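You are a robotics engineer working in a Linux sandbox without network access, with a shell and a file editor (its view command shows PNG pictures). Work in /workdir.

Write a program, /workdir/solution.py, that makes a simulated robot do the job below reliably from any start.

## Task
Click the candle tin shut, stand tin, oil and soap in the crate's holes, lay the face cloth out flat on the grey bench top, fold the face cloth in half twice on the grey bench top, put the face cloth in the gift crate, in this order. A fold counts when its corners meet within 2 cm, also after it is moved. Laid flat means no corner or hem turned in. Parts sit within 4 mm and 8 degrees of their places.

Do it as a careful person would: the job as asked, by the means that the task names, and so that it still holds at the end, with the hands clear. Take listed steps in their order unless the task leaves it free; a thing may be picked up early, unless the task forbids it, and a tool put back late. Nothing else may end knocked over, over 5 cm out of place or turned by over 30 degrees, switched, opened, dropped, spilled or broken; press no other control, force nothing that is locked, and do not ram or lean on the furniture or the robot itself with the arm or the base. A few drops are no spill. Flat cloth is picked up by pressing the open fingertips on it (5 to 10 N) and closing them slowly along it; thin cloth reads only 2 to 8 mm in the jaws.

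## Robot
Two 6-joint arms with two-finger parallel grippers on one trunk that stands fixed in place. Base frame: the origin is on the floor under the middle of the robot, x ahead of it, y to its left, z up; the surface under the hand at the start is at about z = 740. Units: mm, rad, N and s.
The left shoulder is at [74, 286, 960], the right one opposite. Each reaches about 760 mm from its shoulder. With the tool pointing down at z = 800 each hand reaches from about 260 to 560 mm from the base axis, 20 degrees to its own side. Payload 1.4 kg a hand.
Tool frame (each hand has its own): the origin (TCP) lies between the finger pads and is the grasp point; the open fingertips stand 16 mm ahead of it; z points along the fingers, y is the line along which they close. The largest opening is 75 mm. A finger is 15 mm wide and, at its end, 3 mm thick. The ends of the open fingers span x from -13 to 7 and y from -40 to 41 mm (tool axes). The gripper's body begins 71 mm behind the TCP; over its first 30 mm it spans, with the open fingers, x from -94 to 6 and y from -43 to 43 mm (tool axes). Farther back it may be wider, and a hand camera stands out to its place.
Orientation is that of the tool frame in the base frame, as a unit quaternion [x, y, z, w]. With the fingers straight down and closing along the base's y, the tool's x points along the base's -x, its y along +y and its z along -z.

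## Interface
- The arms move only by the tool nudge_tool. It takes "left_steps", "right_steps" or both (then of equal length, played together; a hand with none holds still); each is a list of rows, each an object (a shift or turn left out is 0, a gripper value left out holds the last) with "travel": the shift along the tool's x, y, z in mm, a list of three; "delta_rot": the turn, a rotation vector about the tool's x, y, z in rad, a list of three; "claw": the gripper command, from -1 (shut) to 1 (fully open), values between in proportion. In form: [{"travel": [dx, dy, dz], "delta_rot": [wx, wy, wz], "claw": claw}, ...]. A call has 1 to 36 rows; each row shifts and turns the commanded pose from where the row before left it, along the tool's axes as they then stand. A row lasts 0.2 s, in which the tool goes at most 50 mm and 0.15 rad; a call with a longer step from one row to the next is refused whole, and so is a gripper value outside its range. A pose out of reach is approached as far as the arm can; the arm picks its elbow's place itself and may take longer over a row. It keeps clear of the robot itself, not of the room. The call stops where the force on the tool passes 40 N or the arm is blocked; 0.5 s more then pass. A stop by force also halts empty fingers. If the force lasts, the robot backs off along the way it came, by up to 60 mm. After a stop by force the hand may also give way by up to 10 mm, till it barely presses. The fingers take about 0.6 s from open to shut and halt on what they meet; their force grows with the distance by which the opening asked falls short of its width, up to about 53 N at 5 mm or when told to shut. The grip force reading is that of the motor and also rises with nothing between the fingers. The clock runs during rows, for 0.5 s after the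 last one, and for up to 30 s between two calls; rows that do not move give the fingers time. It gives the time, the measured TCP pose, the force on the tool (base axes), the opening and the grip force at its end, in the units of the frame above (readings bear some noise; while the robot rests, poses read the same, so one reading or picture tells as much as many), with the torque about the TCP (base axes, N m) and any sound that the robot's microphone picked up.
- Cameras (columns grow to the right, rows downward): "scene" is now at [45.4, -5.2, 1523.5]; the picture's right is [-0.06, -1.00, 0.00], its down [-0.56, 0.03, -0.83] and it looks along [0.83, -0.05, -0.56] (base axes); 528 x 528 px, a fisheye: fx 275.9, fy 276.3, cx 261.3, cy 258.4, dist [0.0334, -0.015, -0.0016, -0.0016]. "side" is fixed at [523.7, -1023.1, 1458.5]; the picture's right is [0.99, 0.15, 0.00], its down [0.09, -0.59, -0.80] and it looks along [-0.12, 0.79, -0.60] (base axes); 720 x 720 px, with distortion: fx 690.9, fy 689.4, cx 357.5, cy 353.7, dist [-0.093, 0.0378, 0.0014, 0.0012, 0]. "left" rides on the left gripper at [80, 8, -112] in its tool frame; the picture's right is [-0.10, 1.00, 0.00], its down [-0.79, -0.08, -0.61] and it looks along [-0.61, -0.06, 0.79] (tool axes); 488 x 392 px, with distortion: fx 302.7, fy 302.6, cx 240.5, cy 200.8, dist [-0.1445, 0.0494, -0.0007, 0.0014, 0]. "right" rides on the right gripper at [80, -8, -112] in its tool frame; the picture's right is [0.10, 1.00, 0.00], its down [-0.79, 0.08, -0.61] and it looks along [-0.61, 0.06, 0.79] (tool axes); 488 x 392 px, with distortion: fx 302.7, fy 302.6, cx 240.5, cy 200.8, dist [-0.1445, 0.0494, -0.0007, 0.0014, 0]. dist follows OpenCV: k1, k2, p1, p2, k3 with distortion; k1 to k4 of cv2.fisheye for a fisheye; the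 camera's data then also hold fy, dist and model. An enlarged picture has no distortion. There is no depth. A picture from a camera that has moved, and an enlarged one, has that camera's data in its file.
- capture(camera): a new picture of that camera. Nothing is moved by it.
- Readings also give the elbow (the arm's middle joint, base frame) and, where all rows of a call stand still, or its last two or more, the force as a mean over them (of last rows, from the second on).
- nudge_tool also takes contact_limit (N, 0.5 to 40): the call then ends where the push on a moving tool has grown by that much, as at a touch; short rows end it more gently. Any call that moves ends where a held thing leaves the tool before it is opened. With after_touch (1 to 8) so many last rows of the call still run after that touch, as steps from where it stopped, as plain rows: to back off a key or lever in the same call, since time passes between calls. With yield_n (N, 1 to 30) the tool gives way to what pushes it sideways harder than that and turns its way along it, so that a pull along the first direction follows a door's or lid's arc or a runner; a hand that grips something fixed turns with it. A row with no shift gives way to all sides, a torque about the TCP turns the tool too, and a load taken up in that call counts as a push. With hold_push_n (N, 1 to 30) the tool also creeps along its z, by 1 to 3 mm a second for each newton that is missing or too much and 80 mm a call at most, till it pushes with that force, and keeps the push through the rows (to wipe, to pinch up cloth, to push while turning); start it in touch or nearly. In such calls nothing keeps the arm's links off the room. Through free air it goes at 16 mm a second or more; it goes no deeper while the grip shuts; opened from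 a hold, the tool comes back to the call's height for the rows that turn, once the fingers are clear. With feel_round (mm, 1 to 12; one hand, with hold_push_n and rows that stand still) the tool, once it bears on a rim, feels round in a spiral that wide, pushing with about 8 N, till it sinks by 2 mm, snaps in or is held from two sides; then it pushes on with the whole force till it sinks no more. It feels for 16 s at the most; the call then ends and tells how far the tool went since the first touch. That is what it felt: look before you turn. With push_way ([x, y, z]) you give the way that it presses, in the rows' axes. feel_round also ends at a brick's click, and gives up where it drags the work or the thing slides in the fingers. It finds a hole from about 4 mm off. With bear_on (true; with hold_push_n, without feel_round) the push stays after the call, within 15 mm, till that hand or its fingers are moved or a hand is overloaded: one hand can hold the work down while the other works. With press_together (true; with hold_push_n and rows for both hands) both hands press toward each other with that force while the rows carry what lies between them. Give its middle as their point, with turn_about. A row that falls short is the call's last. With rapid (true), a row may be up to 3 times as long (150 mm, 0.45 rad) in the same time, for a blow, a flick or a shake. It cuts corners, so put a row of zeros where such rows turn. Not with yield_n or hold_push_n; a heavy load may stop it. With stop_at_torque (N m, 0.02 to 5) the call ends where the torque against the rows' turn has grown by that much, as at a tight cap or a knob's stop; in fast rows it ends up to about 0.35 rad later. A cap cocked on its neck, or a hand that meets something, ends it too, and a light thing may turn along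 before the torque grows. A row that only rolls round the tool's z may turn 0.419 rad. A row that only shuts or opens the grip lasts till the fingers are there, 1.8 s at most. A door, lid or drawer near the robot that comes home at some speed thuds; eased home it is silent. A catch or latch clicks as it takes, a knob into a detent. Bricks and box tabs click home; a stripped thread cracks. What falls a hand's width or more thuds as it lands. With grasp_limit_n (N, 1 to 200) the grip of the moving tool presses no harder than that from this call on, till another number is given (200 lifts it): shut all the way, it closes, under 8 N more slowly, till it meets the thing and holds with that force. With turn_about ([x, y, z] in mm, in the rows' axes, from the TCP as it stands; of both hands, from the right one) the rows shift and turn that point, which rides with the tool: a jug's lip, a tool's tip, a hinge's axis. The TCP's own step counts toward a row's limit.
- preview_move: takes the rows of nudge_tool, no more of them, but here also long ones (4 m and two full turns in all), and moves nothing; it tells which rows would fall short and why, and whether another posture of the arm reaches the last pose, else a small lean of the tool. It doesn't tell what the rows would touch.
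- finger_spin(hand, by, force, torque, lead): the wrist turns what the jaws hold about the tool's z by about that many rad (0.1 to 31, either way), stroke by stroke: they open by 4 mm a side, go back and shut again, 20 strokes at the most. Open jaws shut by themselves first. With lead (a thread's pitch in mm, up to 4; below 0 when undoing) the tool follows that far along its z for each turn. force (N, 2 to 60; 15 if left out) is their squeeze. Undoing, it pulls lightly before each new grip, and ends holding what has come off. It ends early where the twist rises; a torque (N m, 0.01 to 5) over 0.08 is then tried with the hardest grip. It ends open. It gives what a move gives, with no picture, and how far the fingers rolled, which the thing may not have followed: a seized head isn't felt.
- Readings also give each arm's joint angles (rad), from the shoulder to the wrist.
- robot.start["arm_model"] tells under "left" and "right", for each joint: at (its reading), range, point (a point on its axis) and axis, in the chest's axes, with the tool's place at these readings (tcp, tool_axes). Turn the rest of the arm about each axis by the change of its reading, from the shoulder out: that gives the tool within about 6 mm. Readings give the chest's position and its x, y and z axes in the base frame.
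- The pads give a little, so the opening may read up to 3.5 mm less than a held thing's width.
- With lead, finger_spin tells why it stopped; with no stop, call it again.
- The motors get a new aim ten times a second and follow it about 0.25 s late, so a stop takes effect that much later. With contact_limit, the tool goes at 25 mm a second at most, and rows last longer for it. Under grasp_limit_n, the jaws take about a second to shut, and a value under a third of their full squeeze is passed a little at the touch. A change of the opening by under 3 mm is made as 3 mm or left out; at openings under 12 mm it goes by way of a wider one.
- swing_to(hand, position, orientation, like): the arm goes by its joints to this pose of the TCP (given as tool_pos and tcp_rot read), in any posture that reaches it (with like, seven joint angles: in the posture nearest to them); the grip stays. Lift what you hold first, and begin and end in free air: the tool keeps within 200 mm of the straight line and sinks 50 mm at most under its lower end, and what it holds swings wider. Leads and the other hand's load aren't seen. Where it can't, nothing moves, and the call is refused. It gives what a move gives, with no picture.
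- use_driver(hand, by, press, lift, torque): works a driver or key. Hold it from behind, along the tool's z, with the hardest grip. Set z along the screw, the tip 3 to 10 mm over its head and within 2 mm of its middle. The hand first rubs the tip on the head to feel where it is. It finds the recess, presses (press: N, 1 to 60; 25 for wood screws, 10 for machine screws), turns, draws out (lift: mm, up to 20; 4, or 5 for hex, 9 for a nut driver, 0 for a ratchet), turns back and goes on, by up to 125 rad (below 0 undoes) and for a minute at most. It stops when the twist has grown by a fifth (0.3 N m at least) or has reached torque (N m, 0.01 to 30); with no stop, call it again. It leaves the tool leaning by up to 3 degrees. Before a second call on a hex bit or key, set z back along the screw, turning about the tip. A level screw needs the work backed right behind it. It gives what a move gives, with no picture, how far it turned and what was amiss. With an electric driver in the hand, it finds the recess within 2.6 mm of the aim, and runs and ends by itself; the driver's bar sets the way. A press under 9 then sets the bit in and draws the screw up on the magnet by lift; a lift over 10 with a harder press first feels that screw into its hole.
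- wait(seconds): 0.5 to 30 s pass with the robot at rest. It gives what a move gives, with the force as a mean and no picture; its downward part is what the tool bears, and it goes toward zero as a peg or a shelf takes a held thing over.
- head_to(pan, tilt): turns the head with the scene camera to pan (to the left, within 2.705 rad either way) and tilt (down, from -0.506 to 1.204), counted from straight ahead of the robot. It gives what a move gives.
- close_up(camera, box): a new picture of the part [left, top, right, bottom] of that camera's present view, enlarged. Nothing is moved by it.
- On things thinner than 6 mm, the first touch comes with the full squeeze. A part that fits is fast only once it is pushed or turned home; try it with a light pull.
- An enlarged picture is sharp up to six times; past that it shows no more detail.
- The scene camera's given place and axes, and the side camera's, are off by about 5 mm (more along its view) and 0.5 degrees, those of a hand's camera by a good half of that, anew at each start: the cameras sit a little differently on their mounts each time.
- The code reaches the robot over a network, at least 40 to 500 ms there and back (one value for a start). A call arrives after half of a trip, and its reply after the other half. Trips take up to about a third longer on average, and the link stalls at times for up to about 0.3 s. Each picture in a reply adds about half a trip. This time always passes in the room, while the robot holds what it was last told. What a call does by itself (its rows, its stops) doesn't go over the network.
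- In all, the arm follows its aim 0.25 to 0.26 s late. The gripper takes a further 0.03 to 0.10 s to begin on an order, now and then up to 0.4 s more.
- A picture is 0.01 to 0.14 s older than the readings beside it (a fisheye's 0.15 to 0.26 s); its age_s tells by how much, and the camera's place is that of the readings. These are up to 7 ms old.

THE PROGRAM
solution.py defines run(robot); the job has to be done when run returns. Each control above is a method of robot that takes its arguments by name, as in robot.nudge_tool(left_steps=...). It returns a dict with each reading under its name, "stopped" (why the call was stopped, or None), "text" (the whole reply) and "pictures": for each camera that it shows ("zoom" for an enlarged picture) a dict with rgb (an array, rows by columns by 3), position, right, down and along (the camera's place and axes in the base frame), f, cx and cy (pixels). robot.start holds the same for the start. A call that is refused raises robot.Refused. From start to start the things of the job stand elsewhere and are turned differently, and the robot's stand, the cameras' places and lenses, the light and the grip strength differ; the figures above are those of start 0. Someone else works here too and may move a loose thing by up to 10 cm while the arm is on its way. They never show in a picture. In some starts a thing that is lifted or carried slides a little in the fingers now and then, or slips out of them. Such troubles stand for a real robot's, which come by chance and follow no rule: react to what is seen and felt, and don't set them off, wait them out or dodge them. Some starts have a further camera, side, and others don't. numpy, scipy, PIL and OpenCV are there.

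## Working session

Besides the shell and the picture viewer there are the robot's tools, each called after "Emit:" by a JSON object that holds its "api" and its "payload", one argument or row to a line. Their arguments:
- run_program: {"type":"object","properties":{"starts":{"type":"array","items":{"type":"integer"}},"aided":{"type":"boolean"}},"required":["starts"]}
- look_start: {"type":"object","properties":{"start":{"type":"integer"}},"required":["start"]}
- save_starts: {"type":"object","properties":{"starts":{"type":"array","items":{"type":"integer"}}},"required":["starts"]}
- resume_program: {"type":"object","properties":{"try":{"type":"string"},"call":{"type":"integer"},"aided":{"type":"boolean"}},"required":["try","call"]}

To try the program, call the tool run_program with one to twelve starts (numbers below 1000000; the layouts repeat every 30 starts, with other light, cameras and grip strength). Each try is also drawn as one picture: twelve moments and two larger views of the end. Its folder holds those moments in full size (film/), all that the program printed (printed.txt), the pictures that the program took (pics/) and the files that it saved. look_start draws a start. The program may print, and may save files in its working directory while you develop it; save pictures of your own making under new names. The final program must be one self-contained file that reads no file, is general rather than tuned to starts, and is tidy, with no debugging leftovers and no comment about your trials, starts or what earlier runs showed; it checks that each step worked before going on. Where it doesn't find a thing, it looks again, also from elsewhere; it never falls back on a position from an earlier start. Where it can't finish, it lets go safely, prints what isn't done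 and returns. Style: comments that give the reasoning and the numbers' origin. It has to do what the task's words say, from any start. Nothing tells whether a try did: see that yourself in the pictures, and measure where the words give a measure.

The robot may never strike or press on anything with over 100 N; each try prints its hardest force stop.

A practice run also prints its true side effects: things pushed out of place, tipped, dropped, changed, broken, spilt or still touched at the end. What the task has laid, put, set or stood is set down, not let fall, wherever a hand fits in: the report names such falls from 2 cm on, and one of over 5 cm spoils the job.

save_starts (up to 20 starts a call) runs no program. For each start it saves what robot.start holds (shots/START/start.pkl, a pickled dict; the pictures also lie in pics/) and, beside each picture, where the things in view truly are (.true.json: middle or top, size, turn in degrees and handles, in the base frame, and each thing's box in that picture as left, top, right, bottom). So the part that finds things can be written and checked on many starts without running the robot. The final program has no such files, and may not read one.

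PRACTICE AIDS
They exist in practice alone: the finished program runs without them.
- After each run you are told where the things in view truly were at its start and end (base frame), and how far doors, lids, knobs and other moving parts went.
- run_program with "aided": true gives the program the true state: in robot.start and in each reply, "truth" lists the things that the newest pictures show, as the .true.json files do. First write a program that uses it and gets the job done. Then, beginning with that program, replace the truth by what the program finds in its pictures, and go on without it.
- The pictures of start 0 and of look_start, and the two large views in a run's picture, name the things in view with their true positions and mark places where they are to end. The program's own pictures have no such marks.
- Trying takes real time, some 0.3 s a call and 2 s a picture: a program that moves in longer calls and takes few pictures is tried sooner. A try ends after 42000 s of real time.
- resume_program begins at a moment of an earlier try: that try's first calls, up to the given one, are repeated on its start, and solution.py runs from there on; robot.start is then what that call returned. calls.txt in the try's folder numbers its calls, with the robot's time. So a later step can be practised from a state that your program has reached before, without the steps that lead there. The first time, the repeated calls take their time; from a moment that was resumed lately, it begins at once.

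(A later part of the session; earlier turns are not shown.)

```bash
cd /workdir && cat src/45_finding.py src/50_placing.py
```

```text
# ------------------------------------------------- finding the small things
LYING = pose(0 * UP, turn(1, np.pi / 2))
TURNED = np.array([15, 15, 0, 0, 0, 0.3])       # how a cube of unknown turn may be off
PLACED = np.array([4, 4, 3, 0.015, 0.015, 0.03])        # how a known thing may be off for a hand's camera


def evidence_for(rig, view, thing):
    """+1 where a pixel has the thing's colour, -1 on the bare bench, 0 where it tells nothing."""
    found, per_mm = view.mask(thing.colour), view.focal[0] / (view.eye[2] - TABLE)
    if thing.colour == "copper":        # the crate's wood and the floor are of much the same colour
        crate = grown(view.silhouette(CRATE.bodies(rig.places[CRATE])), 2)
        found = np.where(crate, view.mask("dark copper"), found & view.over_bench(8))
    if thing in (OPEN_TIN, TIN, OIL):   # wax, labels and the bottle's cap
        trim = view.mask("cream") & view.over_bench(0) | view.mask("black") & (thing is OIL)
        found = found | (trim & grown(found, 25 * per_mm))
    others = [body for other, T in rig.places.items() if other is not thing and other.colour == thing.colour
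              for body in other.bodies(T)]
    return 1.0 * (found & view.over_bench(60) & ~view.silhouette(others)) - view.mask("grey")


def postures(thing, xy, tipped=False):
    """The ways in which a thing may rest with its middle over xy."""
    if tipped:
        return [standing(xy, yaw, TABLE + thing.radius) @ LYING @ pose(-thing.middle) for yaw in np.arange(16) * np.pi / 8]
    return [standing(xy, yaw) for yaw in ((0, 0.52, -0.52) if thing.square else (0,))]


def locate(rig, view, thing, guesses, reach, height=0.0):
    """The fit of a thing that rests within `reach` mm of one of the guesses, or None. Close up, its
    size also tells its height, which may seem off by `height` mm."""
    evidence = evidence_for(rig, view, thing)
    T, score = max((slide_onto(view, evidence, thing, T, reach) for T in guesses), key=lambda found: found[1])
    if score < 0.4:
        log("locate", thing.name, fmt(T), "score", score)  #D
        return None
    spread = (0, 15, 15, 0.3, 0, 0) if lean_of(T) > 0.6 else TURNED if thing.square else LEVEL
    spread = np.add(spread, height * np.r_[abs(T[2, :3]), 0, 0, 0])
    fit = fit_edges(view, thing, T, spread, rig.things(but=[thing]), evidence, 8)
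    log("locate", thing.name, fmt(fit.T), "score", score, "share", fit.share)  #D
    merit = (fit.share + score) / 2
    return fit._replace(share=merit) if fit.share > 0.27 and merit > 0.52 else None


def sightings(rig, view, thing):
    """The middles of the largest patches of a thing's colour that are no other thing's."""
    found, _ = blobs(cv2.morphologyEx(np.uint8(evidence_for(rig, view, thing) > 0), cv2.MORPH_OPEN, np.ones((2, 2))))
    spots = [(area, view.on_level(centre, TABLE + thing.height / 2)) for area, centre, _ in found[:4]]
    return [spot for area, spot in spots if area > 0.5 * (thing.radius * view.scale(spot)) ** 2]


def identify(rig, view, zoom, wanted):
    """Looks closely, by `zoom`, at each patch of the wanted things' colours and notes what it is.
    A thing counts as tipped over only if that fits clearly better."""
    for thing in wanted:
        for spot in [] if thing in rig.places else sightings(rig, view, thing):
            kinds = [kind for kind in wanted if kind.colour == thing.colour and kind not in rig.places]
            if not kinds or distance(spot, rig.things(but=[CRATE])) < 10:
                continue
            close = zoom(spot, 85)
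            fits = []
            for kind, tipped in product(kinds, (False, True)):
                if not tipped or kind in (TIN, OIL) and max([0] + [merit for merit, _, _ in fits]) < 0.75:
                    fit = locate(rig, close, kind, postures(kind, spot, tipped), 35)
                    fits += [(fit.share - 0.1 * tipped, kind, fit.T)] if fit else []
            if fits:
                _, kind, T = max(fits, key=lambda found: found[0])
                rig.places[kind] = T


def lookouts(rig, points):
    """Yields hands and poses from which the most of the points not yet seen show above the fingers."""
    rng, n, choices = np.random.default_rng(3), 1500, []
    for arm in rig.arms:
        way = rng.uniform(-1.2, 1.2, n)
        tcp = at_height(arm_base(arm.side)[:2] + rng.uniform(180, 520, (n, 1)) * heading(way), TABLE + rng.uniform(150, 280, n))
        T = pose(tcp, tool(way + rng.uniform(-1.9, 1.9, n), rng.uniform(-0.3, 0.3, n)))
        T = T[arm.slack(T) > 0.15]
        T = T[rig.room(arm, T, WIDE_OPEN, rig.other(arm).rest) > 35]
        local = apply(inv(T @ arm.mount), points)
        across, down = local[..., 0] / local[..., 2], local[..., 1] / local[..., 2]
        choices += zip([arm] * len(T), T, (abs(across) < 0.65) & (down > -0.52) & (down < 0) & (local[..., 2] > 0))
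    unseen = np.ones(len(points), bool)
    for _ in range(6):
        arm, T, seen = max(choices, key=lambda choice: (choice[2] & unseen).sum())
        if (seen & unseen).any():
            unseen &= ~seen
            yield arm, T


def still_there(rig, view, thing):
    """Whether a thing is where it was; one that the view doesn't show is taken to be."""
    T = rig.places[thing]
    corners = np.vstack(thing.bodies(T))
    if view.hidden(corners[::5], OWN_BODY + rig.things(but=[thing, CRATE])).mean() > 0.3:
        return True
    found, score = slide_onto(view, evidence_for(rig, view, thing), thing, T, 12)
    return score > 0.3 and norm((found - T)[:3, 3]) < 10


def track_crate(rig):
    """Notes where the crate now stands; what stands in its holes goes with it."""
    old = rig.places[CRATE]
    seated = [thing for thing in (TIN, OIL, SOAP) if is_seated(rig, thing)]
    kept = {thing: inv(old) @ rig.places.pop(thing) for thing in seated}
    try:
        view = rig.close_view(old[:3, 3], 230)
        evidence, contents = wood_evidence(view, 40), [s for thing, T in kept.items() for s in thing.solids(old @ T)]
        fit = fit_edges(view, CRATE, old, LEVEL, rig.things(but=[CRATE]) + contents + rig.cloth, evidence, 8)
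        if fit.share < 0.6:
            fit = find_crate(rig, near=old)[0]
        rig.places[CRATE] = standing(fit.T[:2, 3], yaw_of(fit.T))
        log("crate", fmt(fit.T), fit.share, "moved", (fit.T - old)[:2, 3])  #D
    finally:
        rig.places.update({thing: rig.places[CRATE] @ T for thing, T in kept.items()})


def seat_of(rig, thing):
    return rig.places[CRATE] @ pose(at_height(HOLES[thing.name], CRATE.FLOOR))


def is_seated(rig, thing):
    return thing.name in HOLES and thing in rig.places and norm((rig.places[thing] - seat_of(rig, thing))[:3, 3]) < 0.5


def look_round(rig, wanted):
    """Brings the places of the crate and of the wanted things up to date, since someone may have
    moved them. What the head cannot see, the hands look for. Gives the things that are not found."""
    rig.park()
    rig.note(rig.robot.wait(seconds=0.5))
    track_crate(rig)
    view = rig.overview()
    rig.cloth = Outline(view).solids()
    for thing in wanted:
        if thing in rig.places and not is_seated(rig, thing) and not still_there(rig, view, thing):
            del rig.places[thing]
    identify(rig, view, rig.close_view, wanted)
    if set(wanted) - set(rig.places):
        grid = np.stack(np.meshgrid(*[np.arange(30 - half, half - 20, 40) for half in BENCH]), -1).reshape(-1, 2)
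        points = apply(rig.bench, at_height(grid, 5))
        points = points[np.min([norm(points - arm_base(side)) for side in (1, -1)], 0) < 780]
        sight = points + np.linspace(0.03, 0.3, 20)[:, None, None] * (view.eye - points)
        behind = distance(sight, OWN_BODY + rig.things() + rig.cloth).min(0) < 30
        for arm, T in lookouts(rig, points[behind]):
            rig.travel({arm: T, rig.other(arm): rig.other(arm).rest}, WIDE_OPEN)
            identify(rig, rig.hand_view(arm), lambda spot, half: rig.hand_close_view(arm, spot, half), wanted)
            if not set(wanted) - set(rig.places):
                break
    return [thing for thing in wanted if thing not in rig.places]


# -------------------------------------------------- moving the small things
# How high on each thing the fingertips reach. On the tin and the bottle they stay above the
# crate's rim when these stand in their holes, and on the soap above the block.
GRIP_HEIGHT = {LID: 2.5, OPEN_TIN: 20.0, TIN: 38.0, OIL: 36.0, SOAP: 20.5}
TILTS = np.array([0, 0.15, 0.3, 0.42, 0.54, 0.65, 0.75, 0.84, 0.92, 1.0])
SQUEEZE = 45.0                      # holds against a push of about 22 N
IN_HAND = np.array([3, 3, 3, 0.02, 0.03, 0.03])     # how a thing may shift in the fingers

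# The arm, its TCP's pose in the thing's frame as it takes it and as it sets it down, and the target.
Transfer = namedtuple("Transfer", "arm take give target cost")


def grips_on(thing, askew=False):
    """TCP poses in a thing's frame, by tilt and azimuth, with the lowest part of the fingertips on
    its axis. A cube that is taken askew turns its faces to the jaws as they shut."""
    azimuths = np.arange(4) * np.pi / 2 if thing.square and not askew else np.arange(24) * np.pi / 12
    R = tool(azimuths, TILTS[:, None])
    edge = np.minimum(TILTS / 0.7, 0.7)[:, None, None]
    return pose(UP * (GRIP_HEIGHT[thing] + 6 * (1 - edge) * abs(R[..., 2:, 0])) - FINGERTIP * R[..., 2] - 6 * edge * R[..., 0], R)


def backed(T, by, up=0.0):
    """A hand's pose drawn back along its fingers, and raised."""
    return shifted(T, up * UP - by * T[..., :3, 2])


def hovering(T, thing):
    """The pose from which a hand looks at a thing before it takes it at T."""
    return backed(T, thing.height - GRIP_HEIGHT[thing] + 32, 12)


def grip_costs(rig, arm, T, opening, but):
    """What it costs to have a hand at the poses T, and a little above and behind; infinite where
    the arm doesn't reach or touches something."""
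    slack = np.minimum(arm.slack(T), np.minimum(arm.slack(backed(T, 0, 35)), arm.slack(backed(T, 55, 25))))
    cost, within = np.full(slack.shape, np.inf), slack > 0.04
    if within.any():
        hand, T = hand_spheres(arm.side, opening), T[within]
        solids = rig.things(but) + rig.cloth + [rig.wall()]
        room = np.min([rig.room(arm, T, opening, rig.other(arm).rest, solids),
                       gap(moved_spheres(backed(T, 30, 8), hand), solids),
                       gap(moved_spheres(backed(T, 50, 12), hand), OWN_BODY) - 15,
                       gap(moved_spheres(T, hand[hand[:, 2] < -20]), rig.furniture()) - 2], 0)
        cost[within] = np.where(room > 1.5, np.maximum(10 - room, 0) / 20 + 1.5 * np.maximum(0.3 - slack[within], 0), np.inf)
    return cost


def plan_transfer(rig, thing, targets, costs=(0.0,), start=None, askew=False, most_tilt=1.0):
    """The cheapest Transfer of a thing, from its place or from `start`, to one of the targets, or
    None. An upright hand is the stiffest, so tilt costs."""
    takes, gives, plans = grips_on(thing, askew), grips_on(thing), []
    start, width = rig.places[thing] if start is None else start, 2 * thing.radius
    for arm in rig.arms:
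        taking = grip_costs(rig, arm, start @ takes, min(width * (1 + 0.35 * askew) + 14, WIDE_OPEN), [thing])
        taking += np.where(abs((start @ takes)[..., 2, 1]) < 0.1, 0, np.inf)        # the jaws stay level
        if askew:
            taking += np.array([0, 0.1, 0.4, np.inf, 0.4, 0.1] * 4)
        for target, extra in zip(targets, costs) if np.isfinite(taking.min()) else ():
            giving = grip_costs(rig, arm, target @ gives, width + 7, [thing] + [OPEN_TIN] * (thing is LID))
            total = np.where(TILTS <= most_tilt, TILTS, np.inf) + taking.min(1) + giving.min(1) + extra
            k = np.argmin(total)
            plans.append(Transfer(arm, takes[k, np.argmin(taking[k])], gives[k, np.argmin(giving[k])], target, total[k]))
    return min([plan for plan in plans if np.isfinite(plan.cost)], key=lambda plan: plan.cost, default=None)


def plan_move(rig, thing, towards, avoid=()):
    """A Transfer of a thing to a free spot of the bench, in the head's sight and near a point."""
    grid = np.stack(np.meshgrid(*[np.arange(50 - half, half - 45, 25) for half in BENCH]), -1).reshape(-1, 2)
    spots = apply(rig.bench, at_height(grid, 10))
    room = distance(spots, rig.things(but=[thing]) + rig.cloth + list(avoid)) - thing.radius
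    costs = norm(spots[:, :2] - towards[:2]) / 300 + np.maximum(60 - room, 0) / 50
    costs += np.maximum(np.min([norm((spots - arm_base(side))[:, :2]) for side in (1, -1)], 0) - 450, 0) / 150
    best = [k for k in np.argsort(costs) if room[k] > 22 and distance(spots[k] + 120 * UP, OWN_BODY) > 90][:60:6]
    targets = [standing(spots[k], bearing(spots[k] - arm_base(np.sign(spots[k, 1]) or 1))) for k in best]
    return plan_transfer(rig, thing, targets, costs[best]) or thing.square and plan_transfer(
        rig, thing, targets, costs[best], askew=True) or None


def settle(rig, arm, T, **options):
    """Goes to a pose, and then takes out what the soft joints have left."""
    return rig.move({arm: T}, 20, **options) or norm((T - arm.T)[:3, 3]) > 0.4 and rig.move({arm: T})


def take(rig, thing, plan):
    """Looks at a thing from just above, grips it and lifts it."""
    arm, width, known = plan.arm, 2 * thing.radius, rig.places[thing]
    opening = min(width * (1.35 if thing.square else 1) + 16, WIDE_OPEN)
    rig.travel({arm: hovering(known @ plan.take, thing), rig.other(arm): rig.other(arm).rest}, WIDE_OPEN)
    fit = locate(rig, rig.hand_close_view(arm, apply(known, thing.middle), 75), thing, [known], 20, 4)
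    if fit is None or norm((fit.T - known)[:3, 3]) > 16:
        del rig.places[thing]
        raise Trouble(f"the {thing.name} is not where it was")
    rig.places[thing] = T = fit.T if thing.square or lean_of(known) > 0.6 else pose(fit.T[:3, 3], known[:3, :3])
    rig.move({arm: backed(T @ plan.take, thing.height - GRIP_HEIGHT[thing] + 8, 3)}, 20, opening)
    if settle(rig, arm, T @ plan.take, contact_limit=8):
        rig.move({arm: hovering(T @ plan.take, thing)}, 20)
        raise Trouble(f"the fingers met something on their way to the {thing.name}")
    rig.still([arm], [-1, None], grasp_limit_n=SQUEEZE)
    log("gripped", thing.name, arm.opening, "off", (inv(arm.T) @ T @ plan.take)[:3, 3], arm.force)  #D
    if abs(arm.opening + 1.5 - width) > 4:
        release(rig, arm, thing)
        raise Trouble(f"the {thing.name} is not squarely in the fingers")
    # The jaws centre it, and its own turn no longer matters: it counts as held the way it is to be set down.
    arm.held, arm.grip = thing, inv(arm.T) @ rig.places.pop(thing) @ plan.take @ inv(plan.give)
    arm.grip[1, 3] = 0.0
    arm.grip[:3, :3] = plan.give[:3, :3].T
    rig.move({arm: [backed(arm.T, 0, 10), backed(arm.T, 15, 35)]}, 15)
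    check_hold(rig, arm)


def release(rig, arm, thing):
    """Opens the fingers just clear of a thing and draws them back."""
    arm.held = None
    rig.still([arm], [claw_for(max(arm.opening + 1.5, 2 * thing.radius) + 7), None], grasp_limit_n=200)
    T = arm.T
    if rig.move({arm: [backed(T, 12, 8), hovering(T, thing)]}, 15):
        rig.move({arm: backed(T, 12, thing.height + 15)}, 15)


def check_hold(rig, arm):
    """Measures how the thing sits in the fingers, where it may have slid or swung."""
    thing, T = arm.held, arm.T @ arm.grip
    if arm.opening < 2 * thing.radius - 6:
        raise Trouble(f"the {thing.name} slipped out of the fingers")
    view = rig.hand_close_view(arm, apply(T, thing.middle), 62)
    if thing is LID and OPEN_TIN in rig.places:     # copper before copper shows no outline
        view.screens += [apply(rig.places[OPEN_TIN], 1.15 * hull) for hull in OPEN_TIN.hulls]
    evidence, spread = evidence_for(rig, view, thing), IN_HAND * (1, 1, 1, 1, 1, thing.square)
    fit = max([fit_edges(view, thing, T, spread, (), None, 2.5), fit_edges(view, thing, T, spread, (), evidence, 13),
               fit_edges(view, thing, T, spread * (3, 1, 3, 1, 5, 1), (), evidence, 20)],
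              key=lambda fit: fit.share - 0.015 * norm((fit.T - T)[:3, 3]) - lean_of(inv(T) @ fit.T))
    log("hold", thing.name, fit.share, "shift", (fit.T - T)[:3, 3], "lean", np.degrees(lean_of(fit.T)), np.sqrt(np.diag(fit.covariance))[:3])  #D
    if fit.share > 0.35:
        arm.grip = inv(arm.T) @ fit.T


def sight_seat(rig, arm, base):
    """Measures the crate or the open tin, with the held thing just above it. Gives the small move
    from where it is known to be to where this hand sees it."""
    known, others = rig.places[base], rig.things(but=[base])
    spot = seat_of(rig, arm.held)[:3, 3] if base is CRATE else apply(known, base.middle)
    view = rig.hand_close_view(arm, spot, 130 if base is CRATE else 60)
    view.screens += arm.held.bodies(arm.T @ arm.grip)
    if base is CRATE:
        fit = fit_edges(view, base, snap_edges(view, base, known, others, 10), PLACED, others, None, 4)
    else:
        fit = locate(rig, view, base, [known], 14, 3)
    if fit is None or fit.share < 0.45:
        raise Trouble(f"the {base.name} is not where it was")
    seen = fit.T if base is CRATE else pose(fit.T[:3, 3], known[:3, :3])
    log("seat", base.name, fit.share, "shift", apply(seen @ inv(known), spot) - spot, np.degrees([yaw_of(fit.T) - yaw_of(known), lean_of(fit.T)]))  #D
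    return seen @ inv(known)


def leading(T, push):
    """The aim at which a hand stays at T while it pushes straight down with so many newtons. Its
    wrist is soft, so a tilted hand would else shove the work away along its fingers."""
    lead = 2.3 * push * T[..., 2:3, 2] * T[..., :3, 2] * (1, 1, 0)
    return pose(T[..., :3, 3] + lead, rotmat(np.cross(lead, UP) / 240) @ T[..., :3, :3])


def push_down(rig, arm, push, rows, before=0.0):
    """Lowers a hand till it pushes with a force, or changes its push from what it was before."""
    T = arm.T
    track = between(T, leading(T, push - before), 4)[np.minimum(np.arange(rows), 3)]
    rig.play({arm: track}, hold_push_n=push, push_way=downward([arm]))
    log("pushed", push, (arm.T - T)[:3, 3], arm.force, rig.heard)  #D


def set_down(rig, arm, target):
    """Stands the held thing on the bench and lets go."""
    thing = arm.held
    rig.travel({arm: backed(target @ inv(arm.grip), 10, 30)})
    check_hold(rig, arm)
    rig.move({arm: backed(target @ inv(arm.grip), 0, 9)}, 10, contact_limit=12)
    push_down(rig, arm, 2.0, 7)
    rig.places[thing] = standing((arm.T @ arm.grip)[:2, 3], yaw_of(arm.T @ arm.grip))
    release(rig, arm, thing)


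def give_up_hold(rig, arm, back):
    """After trouble: puts what the hand still holds back at the place that it came from."""
    if arm.held and arm.opening > 2 * arm.held.radius - 6:
        rig.move({arm: backed(arm.T, 10, 25)}, 12)
        set_down(rig, arm, back)
    elif arm.held:
        arm.held = None
        rig.still([arm], [1, None], grasp_limit_n=200)


def carry_to(rig, thing, plan, deliver):
    """Takes a thing and has `deliver` set it down; it is put back if that fails."""
    back = standing(rig.places[thing][:2, 3], yaw_of(rig.places[thing] @ plan.take @ inv(plan.give)))
    log("transfer", thing.name, plan.arm.name, fmt(rig.places[thing] @ plan.take), "->", fmt(plan.target @ plan.give), plan.cost)  #D
    try:
        take(rig, thing, plan)
        deliver(rig, plan.arm, plan.target)
    finally:
        give_up_hold(rig, plan.arm, back)


def move_thing(rig, thing, towards, avoid=()):
    plan = plan_move(rig, thing, towards, avoid)
    if plan is None:
        raise NoWay(f"no hand can move the {thing.name}")
    carry_to(rig, thing, plan, set_down)


def entries(rig, arm, target, mouth):
    """Ways into a seat whose mouth lies so far above the target, the easiest first. Its play is
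    under 1 mm, less than the arm's error. So the thing is tipped, and its low edge is let down 4 mm
    clear of the rim, swept against it, righted, and eased off it again. The soft wrist takes up
    what the sweep goes too far. The arm errs most along its reach, so that is the way to sweep."""
    thing, ways = arm.held, []
    slant, outward = np.sqrt(2) if thing.square else 1.0, bearing(target[:3, 3] - arm_base(arm.side))
    reach, tip = slant * thing.radius, 0.21 if thing is OIL else 0.16
    corners = yaw_of(target) + np.pi / 4 + np.arange(4) * np.pi / 2
    for angle in corners if thing.square else outward + np.arange(8) * np.pi / 4:
        low = at_height(heading(angle), 0)
        sweep = -low if thing is LID else low       # a lid goes round its neck
        keys = [(-4 * slant, 4, tip), (8, 4, tip), (6, 4, 0), (-5, 4, 0), (0, 4, 0), (-4, -6, tip), (0, -8, tip)]
        way = np.array([pose(target[:3, 3] + reach * low + out * sweep + (mouth + up) * UP, rotmat(lean * np.cross(UP, low)))
                        @ pose(-reach * low, target[:3, :3]) @ inv(arm.grip) for out, up, lean in keys])
        hand = moved_spheres(way, hand_spheres(arm.side, arm.opening))
        room = min(gap(hand, rig.things(but=[OPEN_TIN]) + rig.furniture()).min(), gap(hand, OWN_BODY).min() - 12, 6)
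        ease = min(room / 6, arm.slack(way).min() / 0.12)
        if ease > 0:
            ways.append((ease + 0.3 * np.cos(2 * (angle - outward)) + 0.05 * sweep[:2] @ heading(outward), way[:5]))
    ways.sort(key=lambda pair: -pair[0])
    return [way for _, way in ways[:4]] or [backed(target @ inv(arm.grip), 0, mouth + 4)[None].repeat(5, 0)]


def put_in(rig, arm, base, target, mouth):
    """Sets the held thing into its seat on the crate or the open tin. Both are measured in the same
    hand's pictures, so that the arm's errors drop out. The joints have some play, so a correction
    is checked by another look. Gives the target as seen."""
    for attempt in range(4):
        over = backed(target @ inv(arm.grip), 45, mouth + 10)
        rig.travel({arm: over}) if attempt == 0 and not DEBUG.get("again") else rig.move({arm: [backed(arm.T, 0, 24), over]}, 15)
        check_hold(rig, arm)
        seen = sight_seat(rig, arm, base) @ target
        ways = entries(rig, arm, seen, mouth)
        way = ways[attempt % len(ways)]
        way = ways[DEBUG["way"] % len(ways)] if "way" in DEBUG else way  #D
        rig.move({arm: [backed(way[0], 4, 14), way[0]]}, 12)
        for _ in range(3 * (base is CRATE)):
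            better = sight_seat(rig, arm, base) @ target
            way, seen = better @ inv(seen) @ way, better
            aside = at_height(heading(bearing(way[0, :3, 3] - arm_base(arm.side)) + np.pi / 2), 0)
            miss = (way[0] - arm.T)[:3, 3] @ aside
            log("  aim", (way[0] - arm.T)[:3, 3], miss)  #D
            if abs(miss) < 1.3:
                break
            rig.move({arm: shifted(arm.T, miss * aside)})
        way = shifted(way, DEBUG.get("miss", np.zeros(3)))  #D
        way = leading(shifted(way, UP * (arm.T - way[0])[2, 3]), 3.0)
        keys = [arm.T, *way[[0, 0, 1, 2, 3, 4, 4]]]
        track = np.concatenate([between(A, B, n) for A, B, n in zip(keys, keys[1:], (1, 4, 7, 5, 8, 3, 3))])
        rig.play({arm: track}, hold_push_n=3.0, push_way=downward([arm]))
        log("entered", arm.held.name, len(ways), np.degrees(tool_angles(way[0, :3, :3]) - tool_angles(way[-1, :3, :3])), (arm.T @ arm.grip - seen)[:3, 3], np.degrees(lean_of(arm.T @ arm.grip)), arm.force)  #D
        if (arm.T @ arm.grip - seen)[2, 3] < 7:
            return seen
        if DEBUG.get("once"): return None  #D
    raise Trouble(f"the {arm.held.name} did not go into its place")


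def insert(rig, arm, target):
    """Stands the held thing in its hole, and looks that it is there."""
    thing = arm.held
    seen = put_in(rig, arm, CRATE, target, CRATE.BLOCK_TOP - CRATE.FLOOR)
    release(rig, arm, thing)
    view, others = rig.hand_close_view(arm, apply(seen, thing.middle), 62), rig.things(but=[CRATE])
    others += CRATE.solids(seen @ inv(target) @ rig.places[CRATE])
    fit = max([fit_edges(view, thing, seen, PLACED / 2, others, evidence, window)
               for evidence, window in ((None, 4), (evidence_for(rig, view, thing), 13))], key=lambda fit: fit.share)
    log("seated", thing.name, fit.share, (fit.T - seen)[:3, 3], np.degrees(lean_of(fit.T)))  #D
    if fit.share < 0.3 or norm((fit.T - seen)[:3, 3]) > 11:
        raise Trouble(f"the {thing.name} is not seen standing in its hole")
    rig.places[thing] = target


def push_home(rig, arm, before, pushes):
    """Pushes with one force after the other till a click is heard, and takes the push off again."""
    for push in pushes:
        if "snap" not in rig.heard:
            push_down(rig, arm, push, 10, before)
            before = push
    push_down(rig, arm, 1.0, 7, before)
    return "snap" in rig.heard


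def put_lid_on(rig, arm, target):
    """Sets the held lid on the tin, and pushes it home as hard as the fingers hold it."""
    rig.heard = ""
    put_in(rig, arm, OPEN_TIN, target, OPEN_TIN.height - LID_SEAT)
    rig.lid_on, rig.tin_shut = True, push_home(rig, arm, 3.0, (11, 19))
    rig.places[TIN] = rig.places.pop(OPEN_TIN)
    release(rig, arm, LID)


def press_lid(rig):
    """Presses the middle of the lid with the shut fingers, harder and harder, till it clicks."""
    known, presses = rig.places[TIN], shifted(grips_on(LID), UP * (TIN.height - GRIP_HEIGHT[LID]))
    costs = np.array([grip_costs(rig, arm, known @ presses, WIDE_OPEN, [TIN]) + TILTS[:, None] for arm in rig.arms])
    if not np.isfinite(costs.min()):
        raise NoWay("no hand can press on the lid")
    k, tilt, azimuth = np.unravel_index(np.argmin(costs), costs.shape)
    arm, press = rig.arms[k], presses[tilt, azimuth]
    rig.travel({arm: backed(known @ press, 25, 12), rig.other(arm): rig.other(arm).rest}, WIDE_OPEN)
    fit = locate(rig, rig.hand_close_view(arm, apply(known, TIN.middle), 75), TIN, [known], 20, 4)
    if fit is None:
        del rig.places[TIN]
        raise Trouble("the tin is not where it was")
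    T, rig.heard = pose(fit.T[:3, 3], known[:3, :3]) @ press, ""
    rig.move({arm: backed(T, 0, 12)}, 20, 0.0, rest=2)
    push_down(rig, arm, 4.0, 8)
    rig.tin_shut = push_home(rig, arm, 4.0, (19, 25, 30))
    rig.move({arm: [backed(T, 0, 14), backed(T, 25, 16)]}, 15)
    if not rig.tin_shut:
        raise Trouble("the lid did not click")
```

```bash
cd /workdir && cat src/52_crate.py; cat dev/debug.py dev/common.py dev/a1.py
```

```text
# ------------------------------------------------------- sliding the crate
# Where the crate's holes or bay are out of reach, or it stands where the cloth is to be folded, a
# hand pinches its wall and slides it over the bench. At the end it is slid back.
WALL_OPENING = 19.0

Drag = namedtuple("Drag", "arm grip path blocking cost")


def wall_grips():
    """TCP poses in the crate's frame with the jaws across a wall and the fingertips above the block."""
    x, y = CRATE.X - CRATE.WALL / 2, CRATE.Y - CRATE.WALL / 2
    spots = [((along * x, side * y), 0.0) for side in (1, -1) for along in (-0.8, -0.4, 0, 0.35, 0.78)]
    spots += [((side * x, along * y), np.pi / 2) for side in (1, -1) for along in (-0.72, -0.35, 0, 0.35, 0.72)]
    grips = [(at_height(xy, CRATE.BLOCK_TOP + 3), tool(line + way, tilt))
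             for xy, line in spots for way in (0, np.pi) for tilt in (0, 0.3, 0.55, 0.75, 0.9)]
    return np.array([pose(tips - FINGERTIP * R[:, 2] + 6 * abs(R[2, 0]) * UP, R) for tips, R in grips])


def swept(path):
    return [solid(T, (-CRATE.X, CRATE.X), (-CRATE.Y, CRATE.Y), (-10, 100)) for T in path]


def overhang(rig, crates):
    """How far the crate, at each of these poses, stands out beyond the bench's edges."""
    return (abs(apply(inv(rig.bench) @ crates, CRATE.hulls[0][:4])[..., :2]) - BENCH).max((-1, -2))


def cloth_points(rig):
    return np.array([at_height((x, y) + turn(2, yaw)[:2, :2] @ p, TABLE + 10) for x, y, yaw, a, b, *_ in rig.cloth
                     for p in along_loop(rectangle(a, b, 0)[:, :2], 25)[0]]).reshape(-1, 3)


def plan_drag(rig, goals, costs):
    """The cheapest straight slide of the crate to one of the goals, or None. Loose things that it
    would meet cost extra, as they have to be moved first; cloth on the bench must not be met."""
    crate, grips = rig.places[CRATE], wall_grips()
    loose = [thing for thing in rig.places if thing is not CRATE and not is_seated(rig, thing)]
    cloth = cloth_points(rig)
    cloth = cloth[:0] if len(cloth) and distance(cloth.mean(0), swept([crate])) < 0 else cloth
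    costs = costs + norm((goals - crate)[:, :3, 3]) / 500 + abs(wrap(yaw_of(goals) - yaw_of(crate))) / 2
    costs = np.where(overhang(rig, goals) < max(overhang(rig, crate), -12) + 2, costs, np.inf)
    # A grip near the line through the crate's middle has the least twist to bear.
    tilts = np.arcsin(norm(grips[:, :2, 2]))
    choices = {}
    for arm in rig.arms:
        within = np.nonzero(np.minimum(arm.slack(crate @ grips), arm.slack(backed(crate @ grips, 25, 30))) > 0.04)[0]
        room = rig.room(arm, crate @ grips[within], WALL_OPENING, rig.other(arm).rest,
                        rig.things() + rig.cloth + [rig.wall()]) if len(within) else np.zeros(0)
        choices[arm] = within[room > 1.5]
    best = Drag(None, None, None, None, np.inf)
    for goal, cost in sorted(zip(goals, costs), key=lambda pair: pair[1])[:400]:
        if cost >= best.cost:
            break
        path = np.concatenate([crate[None], between(crate, goal, int(rows_needed(crate, goal, 30)) + 2)])

        def met(points, radius):
            return distance(points, swept(path[1:])) < np.minimum(distance(points, swept(path[:1])) - 2, radius + 25)

        blocking = [thing for thing in loose if met(apply(rig.places[thing], thing.middle), 1.3 * thing.radius)]
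        for arm, ks in choices.items() if not met(cloth, 0).any() else ():
            lever = abs(cross2(grips[ks, :2, 3], unit((inv(crate) @ goal)[:2, 3])))
            slack = arm.slack(path[:, None] @ grips[ks]).min(0)
            total = cost + 0.8 * len(blocking) + 0.5 * tilts[ks] + lever / 300 + np.where(slack > 0.04, 0, np.inf)
            solids = rig.things(but=[thing for thing in rig.places if thing not in loose or thing in blocking])
            for k in np.argsort(total)[:4]:
                if total[k] < best.cost and rig.room(arm, path @ grips[ks[k]], WALL_OPENING, rig.other(arm).rest,
                                                     solids + [rig.wall()]).min() > 8:
                    best = Drag(arm, grips[ks[k]], path, blocking, total[k])
    return best if best.arm else None


def nearby_crates(rig):
    """Poses that the crate might be slid to, clear of the robot's shoulder plate above the bench."""
    rng, crate, n = np.random.default_rng(4), rig.places[CRATE], 8000
    size = rng.uniform(0.15, 1, n)
    crates = pose(crate[:3, 3] + at_height(rng.normal(0, 190, (n, 2)) * size[:, None], 0),
                  turn(2, yaw_of(crate) + rng.uniform(-1.3, 1.3, n) * size))
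    rim = at_height(along_loop(CRATE.lines[0], 50)[0], 120)
    return crates[(distance(apply(crates, rim), OWN_BODY).min(-1) > 45) & (overhang(rig, crates) < 30)]


def slide_crate(rig, goals, costs):
    """Slides the crate to the best of the goals; if a loose thing is in the way, moves that instead."""
    drag = plan_drag(rig, goals, costs)
    if drag is None:
        raise NoWay("the crate cannot be slid to a better place")
    if drag.blocking:
        return move_thing(rig, drag.blocking[0], rig.places[drag.blocking[0]][:3, 3], swept(drag.path))
    arm, crate = drag.arm, rig.places[CRATE]
    log("drag", arm.name, fmt(crate @ drag.grip), fmt(crate), "->", fmt(drag.path[-1]), drag.cost)  #D
    T = crate @ drag.grip
    rig.travel({arm: backed(T, 25, 30), rig.other(arm): rig.other(arm).rest}, WALL_OPENING)
    view = rig.hand_view(arm)
    if fit_edges(view, CRATE, crate, PLACED, rig.things(but=[CRATE]) + rig.cloth, None, 4).share < 0.35:
        raise Trouble("the crate is not where it was")
    rig.crate_home = crate if rig.crate_home is None else rig.crate_home
    seated = [thing for thing in (TIN, OIL, SOAP) if is_seated(rig, thing)]
    try:
        rig.move({arm: backed(T, 8, 14)}, 20)
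        if settle(rig, arm, T, contact_limit=8):
            raise Trouble("the fingers met something at the crate's wall")
        rig.still([arm], [-1, None], grasp_limit_n=200)
        log("wall", arm.opening, arm.force)  #D
        if not 1.5 < arm.opening < CRATE.WALL + 3:
            raise Trouble("the crate's wall is not in the fingers")
        hold = inv(crate) @ arm.T
        rig.move({arm: drag.path[1:] @ hold}, 16)
        rig.move({arm: drag.path[-1] @ hold}, 16)
        log("dragged", arm.opening, arm.force, fmt(arm.T @ inv(hold)))  #D
        rig.places[CRATE] = standing((arm.T @ inv(hold))[:2, 3], yaw_of(arm.T @ inv(hold)))
        rig.places.update({thing: seat_of(rig, thing) for thing in seated})
    finally:
        rig.still([arm], [claw_for(WALL_OPENING), None])
        rig.move({arm: [backed(arm.T, 8, 18), backed(arm.T, 25, 35)]}, 15)


def beyond_reach(crates, points, reach):
    """By how much points of the crate, at each of its poses, are farther than `reach` from both arms."""
    spots = apply(crates, at_height(points, 0))[..., :2]
    return np.maximum(np.min([norm(spots - arm_base(side)[:2]) for side in (1, -1)], 0) - reach, 0).sum(-1)


def restore_crate(rig):
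    """Slides the crate back to well within the 5 cm and 30 degrees allowed."""
    for _ in range(7):
        with rig.attempt():
            look_round(rig, [])
            home, crate = rig.crate_home, rig.places[CRATE]
            if norm((crate - home)[:3, 3]) < 25 and abs(wrap(yaw_of(crate) - yaw_of(home))) < 0.25:
                return
            goals = np.concatenate([between(crate, home, 30)[15:], nearby_crates(rig)])
            slide_crate(rig, goals, norm((goals - home)[:, :3, 3]) / 25 + 4 * abs(wrap(yaw_of(goals) - yaw_of(home))))
    raise Trouble("the crate is not back in its place")

# ---- development only
import os, pickle, time, traceback
np.set_printoptions(precision=1, suppress=True, linewidth=190)
DEBUG = {'n': 0, 'rig': None, 'show': True, 'dir': '.', 'ims': None}
def now():
    return DEBUG['rig'].time if DEBUG['rig'] is not None else 0.0
def log(*a):
    line = '%6.1f ' % now() + ' '.join('%.2f' % x if isinstance(x, (float, np.floating)) else str(x) for x in a)
    if DEBUG['rig'] is None: print(line)
    else: open('log.txt', 'a').write(line + '\n')
def save_image(im, name):
    DEBUG['n'] += 1
    if DEBUG['ims'] is not None: DEBUG['ims'].append(im); return
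    os.makedirs(DEBUG['dir'] + '/dbg', exist_ok=True)
    cv2.imwrite('%s/dbg/%03d_%s.jpg' % (DEBUG['dir'], DEBUG['n'], name.replace(' ', '_')), im[..., ::-1], [cv2.IMWRITE_JPEG_QUALITY, 90])
def show(view, points, name, note=''):
    if not DEBUG['show']: return
    im = view.rgb.astype(np.uint8).copy()
    for p in np.clip(view.pixels(points), -1e4, 1e4).reshape(-1, 2): cv2.circle(im, (int(p[0] * 8), int(p[1] * 8)), 5, (0, 255, 255), -1, cv2.LINE_AA, 3)
    cv2.putText(im, '%s %s t=%.0f' % (name, '%.2f' % note if isinstance(note, (float, np.floating)) else note, now()), (4, 14), 0, 0.45, (255, 255, 0), 1, cv2.LINE_AA)
    save_image(im, name)
def fmt(T):
    return '%s %s' % (T[:3, 3], np.degrees(tool_angles(T[:3, :3])) if T[2, 2] < 0.2 else np.degrees([yaw_of(T), lean_of(T)]))
def true_thing(T, name):
    for t in T or []:
        if t['name'].endswith(name) and 'centre' in t: return t
STATE = None
class Counted:
    def __init__(s, r): s._r = r; s.start = r.start; s.Refused = r.Refused; s.n = STATE['n'] if STATE else 0
    def __getattr__(s, k):
        f = getattr(s._r, k)
        def g(**kw):
            s.n += 1; return f(**kw)
        return g
def all_things(): return {t.name: t for t in (CRATE, LID, OPEN_TIN, TIN, OIL, SOAP)}
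def checkpoint(rig, tag, **extra):
    """Call right after a call that gives readings."""
    if not hasattr(rig.robot, 'n'): return
    hp = dict(rig.head_picture); hp['rgb'] = np.zeros((1, 1, 3), np.uint8)
    S = dict(n=rig.robot.n, arms=[dict(a.__dict__, held=a.held.name if a.held else None, lens=dict(a.lens, rgb=np.zeros((1, 1, 3), np.uint8))) for a in rig.arms], head_error=rig.head_error, bench=rig.bench,
             places={k.name: v for k, v in rig.places.items()}, cloth=rig.cloth, head_picture=hp, extra=extra, time=rig.time,
             more={k: v for k, v in rig.__dict__.items() if k in ('crate_home','tin_shut','lid_on','heard')})
    pickle.dump(S, open('state_%s.pkl' % tag, 'wb')); log('CHECKPOINT', tag, 'call', rig.robot.n)
def restore(robot):
    rig = Rig.__new__(Rig); rig.heard=''; rig.crate_home=None; rig.trouble=None; rig.chance=np.random.default_rng(0); S = STATE; rig.robot = robot; rig.arms = []
    for d in S['arms']:
        a = Arm.__new__(Arm); a.__dict__.update(d); a.lens = d.get('lens'); a.held = all_things().get(d['held']); rig.arms.append(a)
    for a in rig.arms:
        if a.lens: a.lens['rgb'] = np.zeros((392, 488, 3), np.uint8)
    rig.head_error, rig.bench, rig.cloth, rig.head_picture, rig.time = S['head_error'], S['bench'], S['cloth'], S['head_picture'], S['time']
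    rig.head_picture['rgb'] = np.zeros((528, 528, 3), np.uint8); rig.__dict__.update(S.get('more', {}))
    rig.places = {all_things()[k]: v for k, v in S['places'].items()}; rig.truth = None; rig.start = robot.start; DEBUG['rig'] = rig
    rig.__dict__.update(S['extra'].get('attrs', {}))
    return rig
SIDE_CAM = {}
def side_shot(rig, point, half, name='side'):
    if 'pic' not in SIDE_CAM: SIDE_CAM['pic'] = rig.picture('side')
    v = View(SIDE_CAM['pic'], camera_pose(SIDE_CAM['pic']))
    pic = rig.picture('side', v.box(np.asarray(point, float), half)); show(View(pic, camera_pose(pic)), np.zeros((0, 3)), 's_' + name)
def gauge(rig):
    if 'tc' not in DEBUG: DEBUG['tc'] = STATE['extra'].get('tc') if STATE else true_thing(rig.start.get('truth'), 'crate')
    tc = true_thing(rig.truth, 'crate') or DEBUG['tc']
    return rig.places[CRATE] @ inv(standing(tc['centre'], np.radians(tc['yaw']))) if tc else np.eye(4)
def true_corners(rig):
    t = true_thing(rig.truth, 'cloth')
    return apply(gauge(rig), t['own_corners']) if t else np.zeros((0, 3))
def ints(a): return np.round(a).astype(int).tolist()
def save_view(rig, v, name, **kw):
    save_image(v.rgb.astype(np.uint8), name)
    pickle.dump(dict(rgb=v.rgb.astype(np.uint8), focal=v.focal, centre=v.centre, radial=v.radial, tangential=v.tangential, T=v.T, bench=rig.bench, crate=rig.places[CRATE], C=true_corners(rig), arms=[a.T for a in rig.arms], openings=[a.opening for a in rig.arms], **kw), open('dbg/%03d_%s.pkl' % (DEBUG['n'], name), 'wb'))
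def watch(rig, carry, name, F, corners=None):
    log_carry(carry); C = true_corners(rig)
    if not len(C): return
    if corners is not None: DEBUG['idx'] = [int(np.argmin(norm(C[:, :2] - q))) for q in corners]
    ia, ib, ic, id_ = DEBUG['idx']; order = DEBUG['idx'] if name == 'f1' else [ic, ib, ia, id_] if DEBUG['side'] > 0 else [id_, ia, ib, ic]
    DEBUG['frame'] = (F, order, name, sorted(carry.holds, key=lambda a: -a.side), carry); trace(rig, 'before')
def trace(rig, tag):
    if 'frame' not in DEBUG or not len(true_corners(rig)): return
    F, order, name, arms, carry = DEBUG['frame']
    if name == 'st' and tag in ('hung', 'laid', 'after'): F = carry.site
    C = apply(inv(F), true_corners(rig)[order]); P = C[:, :2]
    log('  T', name, tag, [a.opening for a in arms], ints(C), [ints(apply(inv(F), fingertips(a.T))) for a in arms] if tag != 'after' else
        'RES L %s R %s' % (ints(C[0] - C[3]), ints(C[1] - C[2])) if name == 'f1' else 'RES %s SPREAD %.0f' % (ints(P[1:] - P[0]), norm(P[:, None] - P).max()))
    if name + ' ' + tag in DEBUG.get('hand', ()): save_view(rig, rig.hand_view(arms[0]), name + '_hand_' + tag, F=F, order=order)
    if name + ' ' + tag in DEBUG.get('head', ()): save_view(rig, rig.close_view(fingertips(arms[0].T), 150), name + '_head_' + tag, F=F, order=order)
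    if tag == 'after': del DEBUG['frame']
def draw_outline(o, size=390, C=(), note=''):
    half = max(norm(o.rim - o.centre).max() + 15, 130); cell = 2 * half / size
    im, grid = plan_view(o.view, o.view.rgb, o.centre, half, cell, TABLE + 3); im = np.ascontiguousarray(im[::-1, ::-1]).astype(np.uint8)
    P = lambda p: tuple(int(v) for v in (o.centre + half - np.asarray(p)[:2])[::-1] / cell)
    for p in o.rim[::2]: cv2.circle(im, P(p), 0, (0, 255, 255))
    for c in o.corners:
        if c.merit < -1.5: continue
        cv2.line(im, P(c.xy), P(c.xy + 20 * c.first), (0, 255, 0)); cv2.line(im, P(c.xy), P(c.xy + 20 * c.second), (0, 255, 0))
        q = np.clip(P(c.xy - 6 * (c.first + c.second)), (0, 10), size - 30); cv2.putText(im, '%.1f' % c.merit, tuple(map(int, q)), 0, .5, (255, 255, 255), 1, cv2.LINE_AA)
    for p in C: cv2.circle(im, P(p), 3, (0, 0, 255), -1)
    cv2.putText(im, note, (4, size - 6), 0, .55, (255, 255, 0), 1, cv2.LINE_AA)
    return im
def show_cloth(rig, o):
    C = true_corners(rig); t = true_thing(rig.truth, 'cloth') or {}
    log('CLOTH area %.2f' % (o.area / CLOTH ** 2), 'sides', o.sides.round(), 'true', t.get('lies_open'), norm(C - np.roll(C, -1, 0))[:4].round(), t.get('top_z'))
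    save_image(draw_outline(o, 390, C, 't=%.0f a=%.2f' % (now(), o.area / CLOTH ** 2)), 'cloth')
    v = o.view; pickle.dump(dict(rgb=v.rgb.astype(np.uint8), f=v.focal[0], cx=v.centre[0] + .5, cy=v.centre[1] + .5, T=v.T, bench=rig.bench, crate=rig.places[CRATE], C=C, truth=t), open('dbg/%03d_cloth.pkl' % DEBUG['n'], 'wb'))
def variant(tag):
    """A number of its own for each of several tries that run at once."""
    os.makedirs('/workdir/dev/locks', exist_ok=True)
    for k in range(1000):
        try: os.mkdir('/workdir/dev/locks/%s_%d' % (tag, k)); return k
        except FileExistsError: pass
WALL0 = time.time()
def wall(): return time.time() - WALL0
class Timeout(BaseException): pass
def budget():
    if wall() > DEBUG.get('wall', 1e9): raise Timeout()
def log_carry(c):
    log('carry', [(a.name, np.degrees(tool_angles(h.R))[:2].round().tolist()) for a, h in c.holds.items()], fmt(c.start), '->', fmt(c.site), c.cost, 'rows', len(c.frames))
def place_items(rig):
    G=gauge(rig)
    for n,th in (('candle tin',OPEN_TIN),('bottle',OIL),('cube',SOAP),('lid',LID)):
        t=true_thing(rig.start['truth'],n)
        if t: rig.places[th]=G@standing(t['centre'],np.radians(t['yaw']))
def cp(rig,tag,**kw): rig.park(); rig.note(rig.robot.wait(seconds=.5)); gauge(rig); checkpoint(rig,tag,tc=DEBUG['tc'],**kw)
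def spread_of(rig):
    C=true_corners(rig)[:,:2]; return norm(C[:,None]-C).max() if len(C) else 0
_sight=sight_stack
def cycle(rig,n):
    DEBUG['side']=1; dry='dry' in DEBUG
    make_room(rig); o=lay_flat(rig); cp(rig,'flat%d'%n); budget()
    try: corners=fold_once(rig,o)
    finally: trace(rig,'after')
    ia,ib,ic,id_=DEBUG['idx']; log('SEEN1',ints(corners-true_corners(rig)[[ic,ib,ia,id_],:2])); checkpoint(rig,'half%d'%n,idx=DEBUG['idx'],corners=corners,tc=DEBUG['tc'])
    stack=check_fold(rig,fold_again(rig,corners),(0,0,1,1),0); cp(rig,'quarter%d'%n,idx=DEBUG['idx'],stack=tuple(stack))
    for k in range(3):
        if spread_of(rig)>(38,32,24)[k] and not dry: return
        if k: budget()
        look_round(rig,[]); back=(0.,12.)[variant('a1s')%2]; log('VAR3',k,back)
        stack=check_fold(rig,stow(rig,stack,bay_sites(rig),back),(1,1,1,1),0)
        if k and n==0 and wall()>5000: return
def run(robot):
    DEBUG['wall']=7600
    if STATE: rig=restore(robot); rig.note(rig.robot.wait(seconds=.5))
    else:
        rig=Rig(robot); survey(rig); cp(rig,'cal')
        with rig.attempt(): fill_crate(rig)
        cp(rig,'filled'); log('FILLED',wall())
    try:
        for n in range(4):
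            with rig.attempt(): cycle(rig,n)
            DEBUG.pop('frame',0)
            if 'dry' in DEBUG or wall()>6300: break
    except Timeout: log('TIMEOUT')
    if rig.crate_home is not None: restore_crate(rig)
    rig.park(); print('done',rig.time,round(wall()))
```

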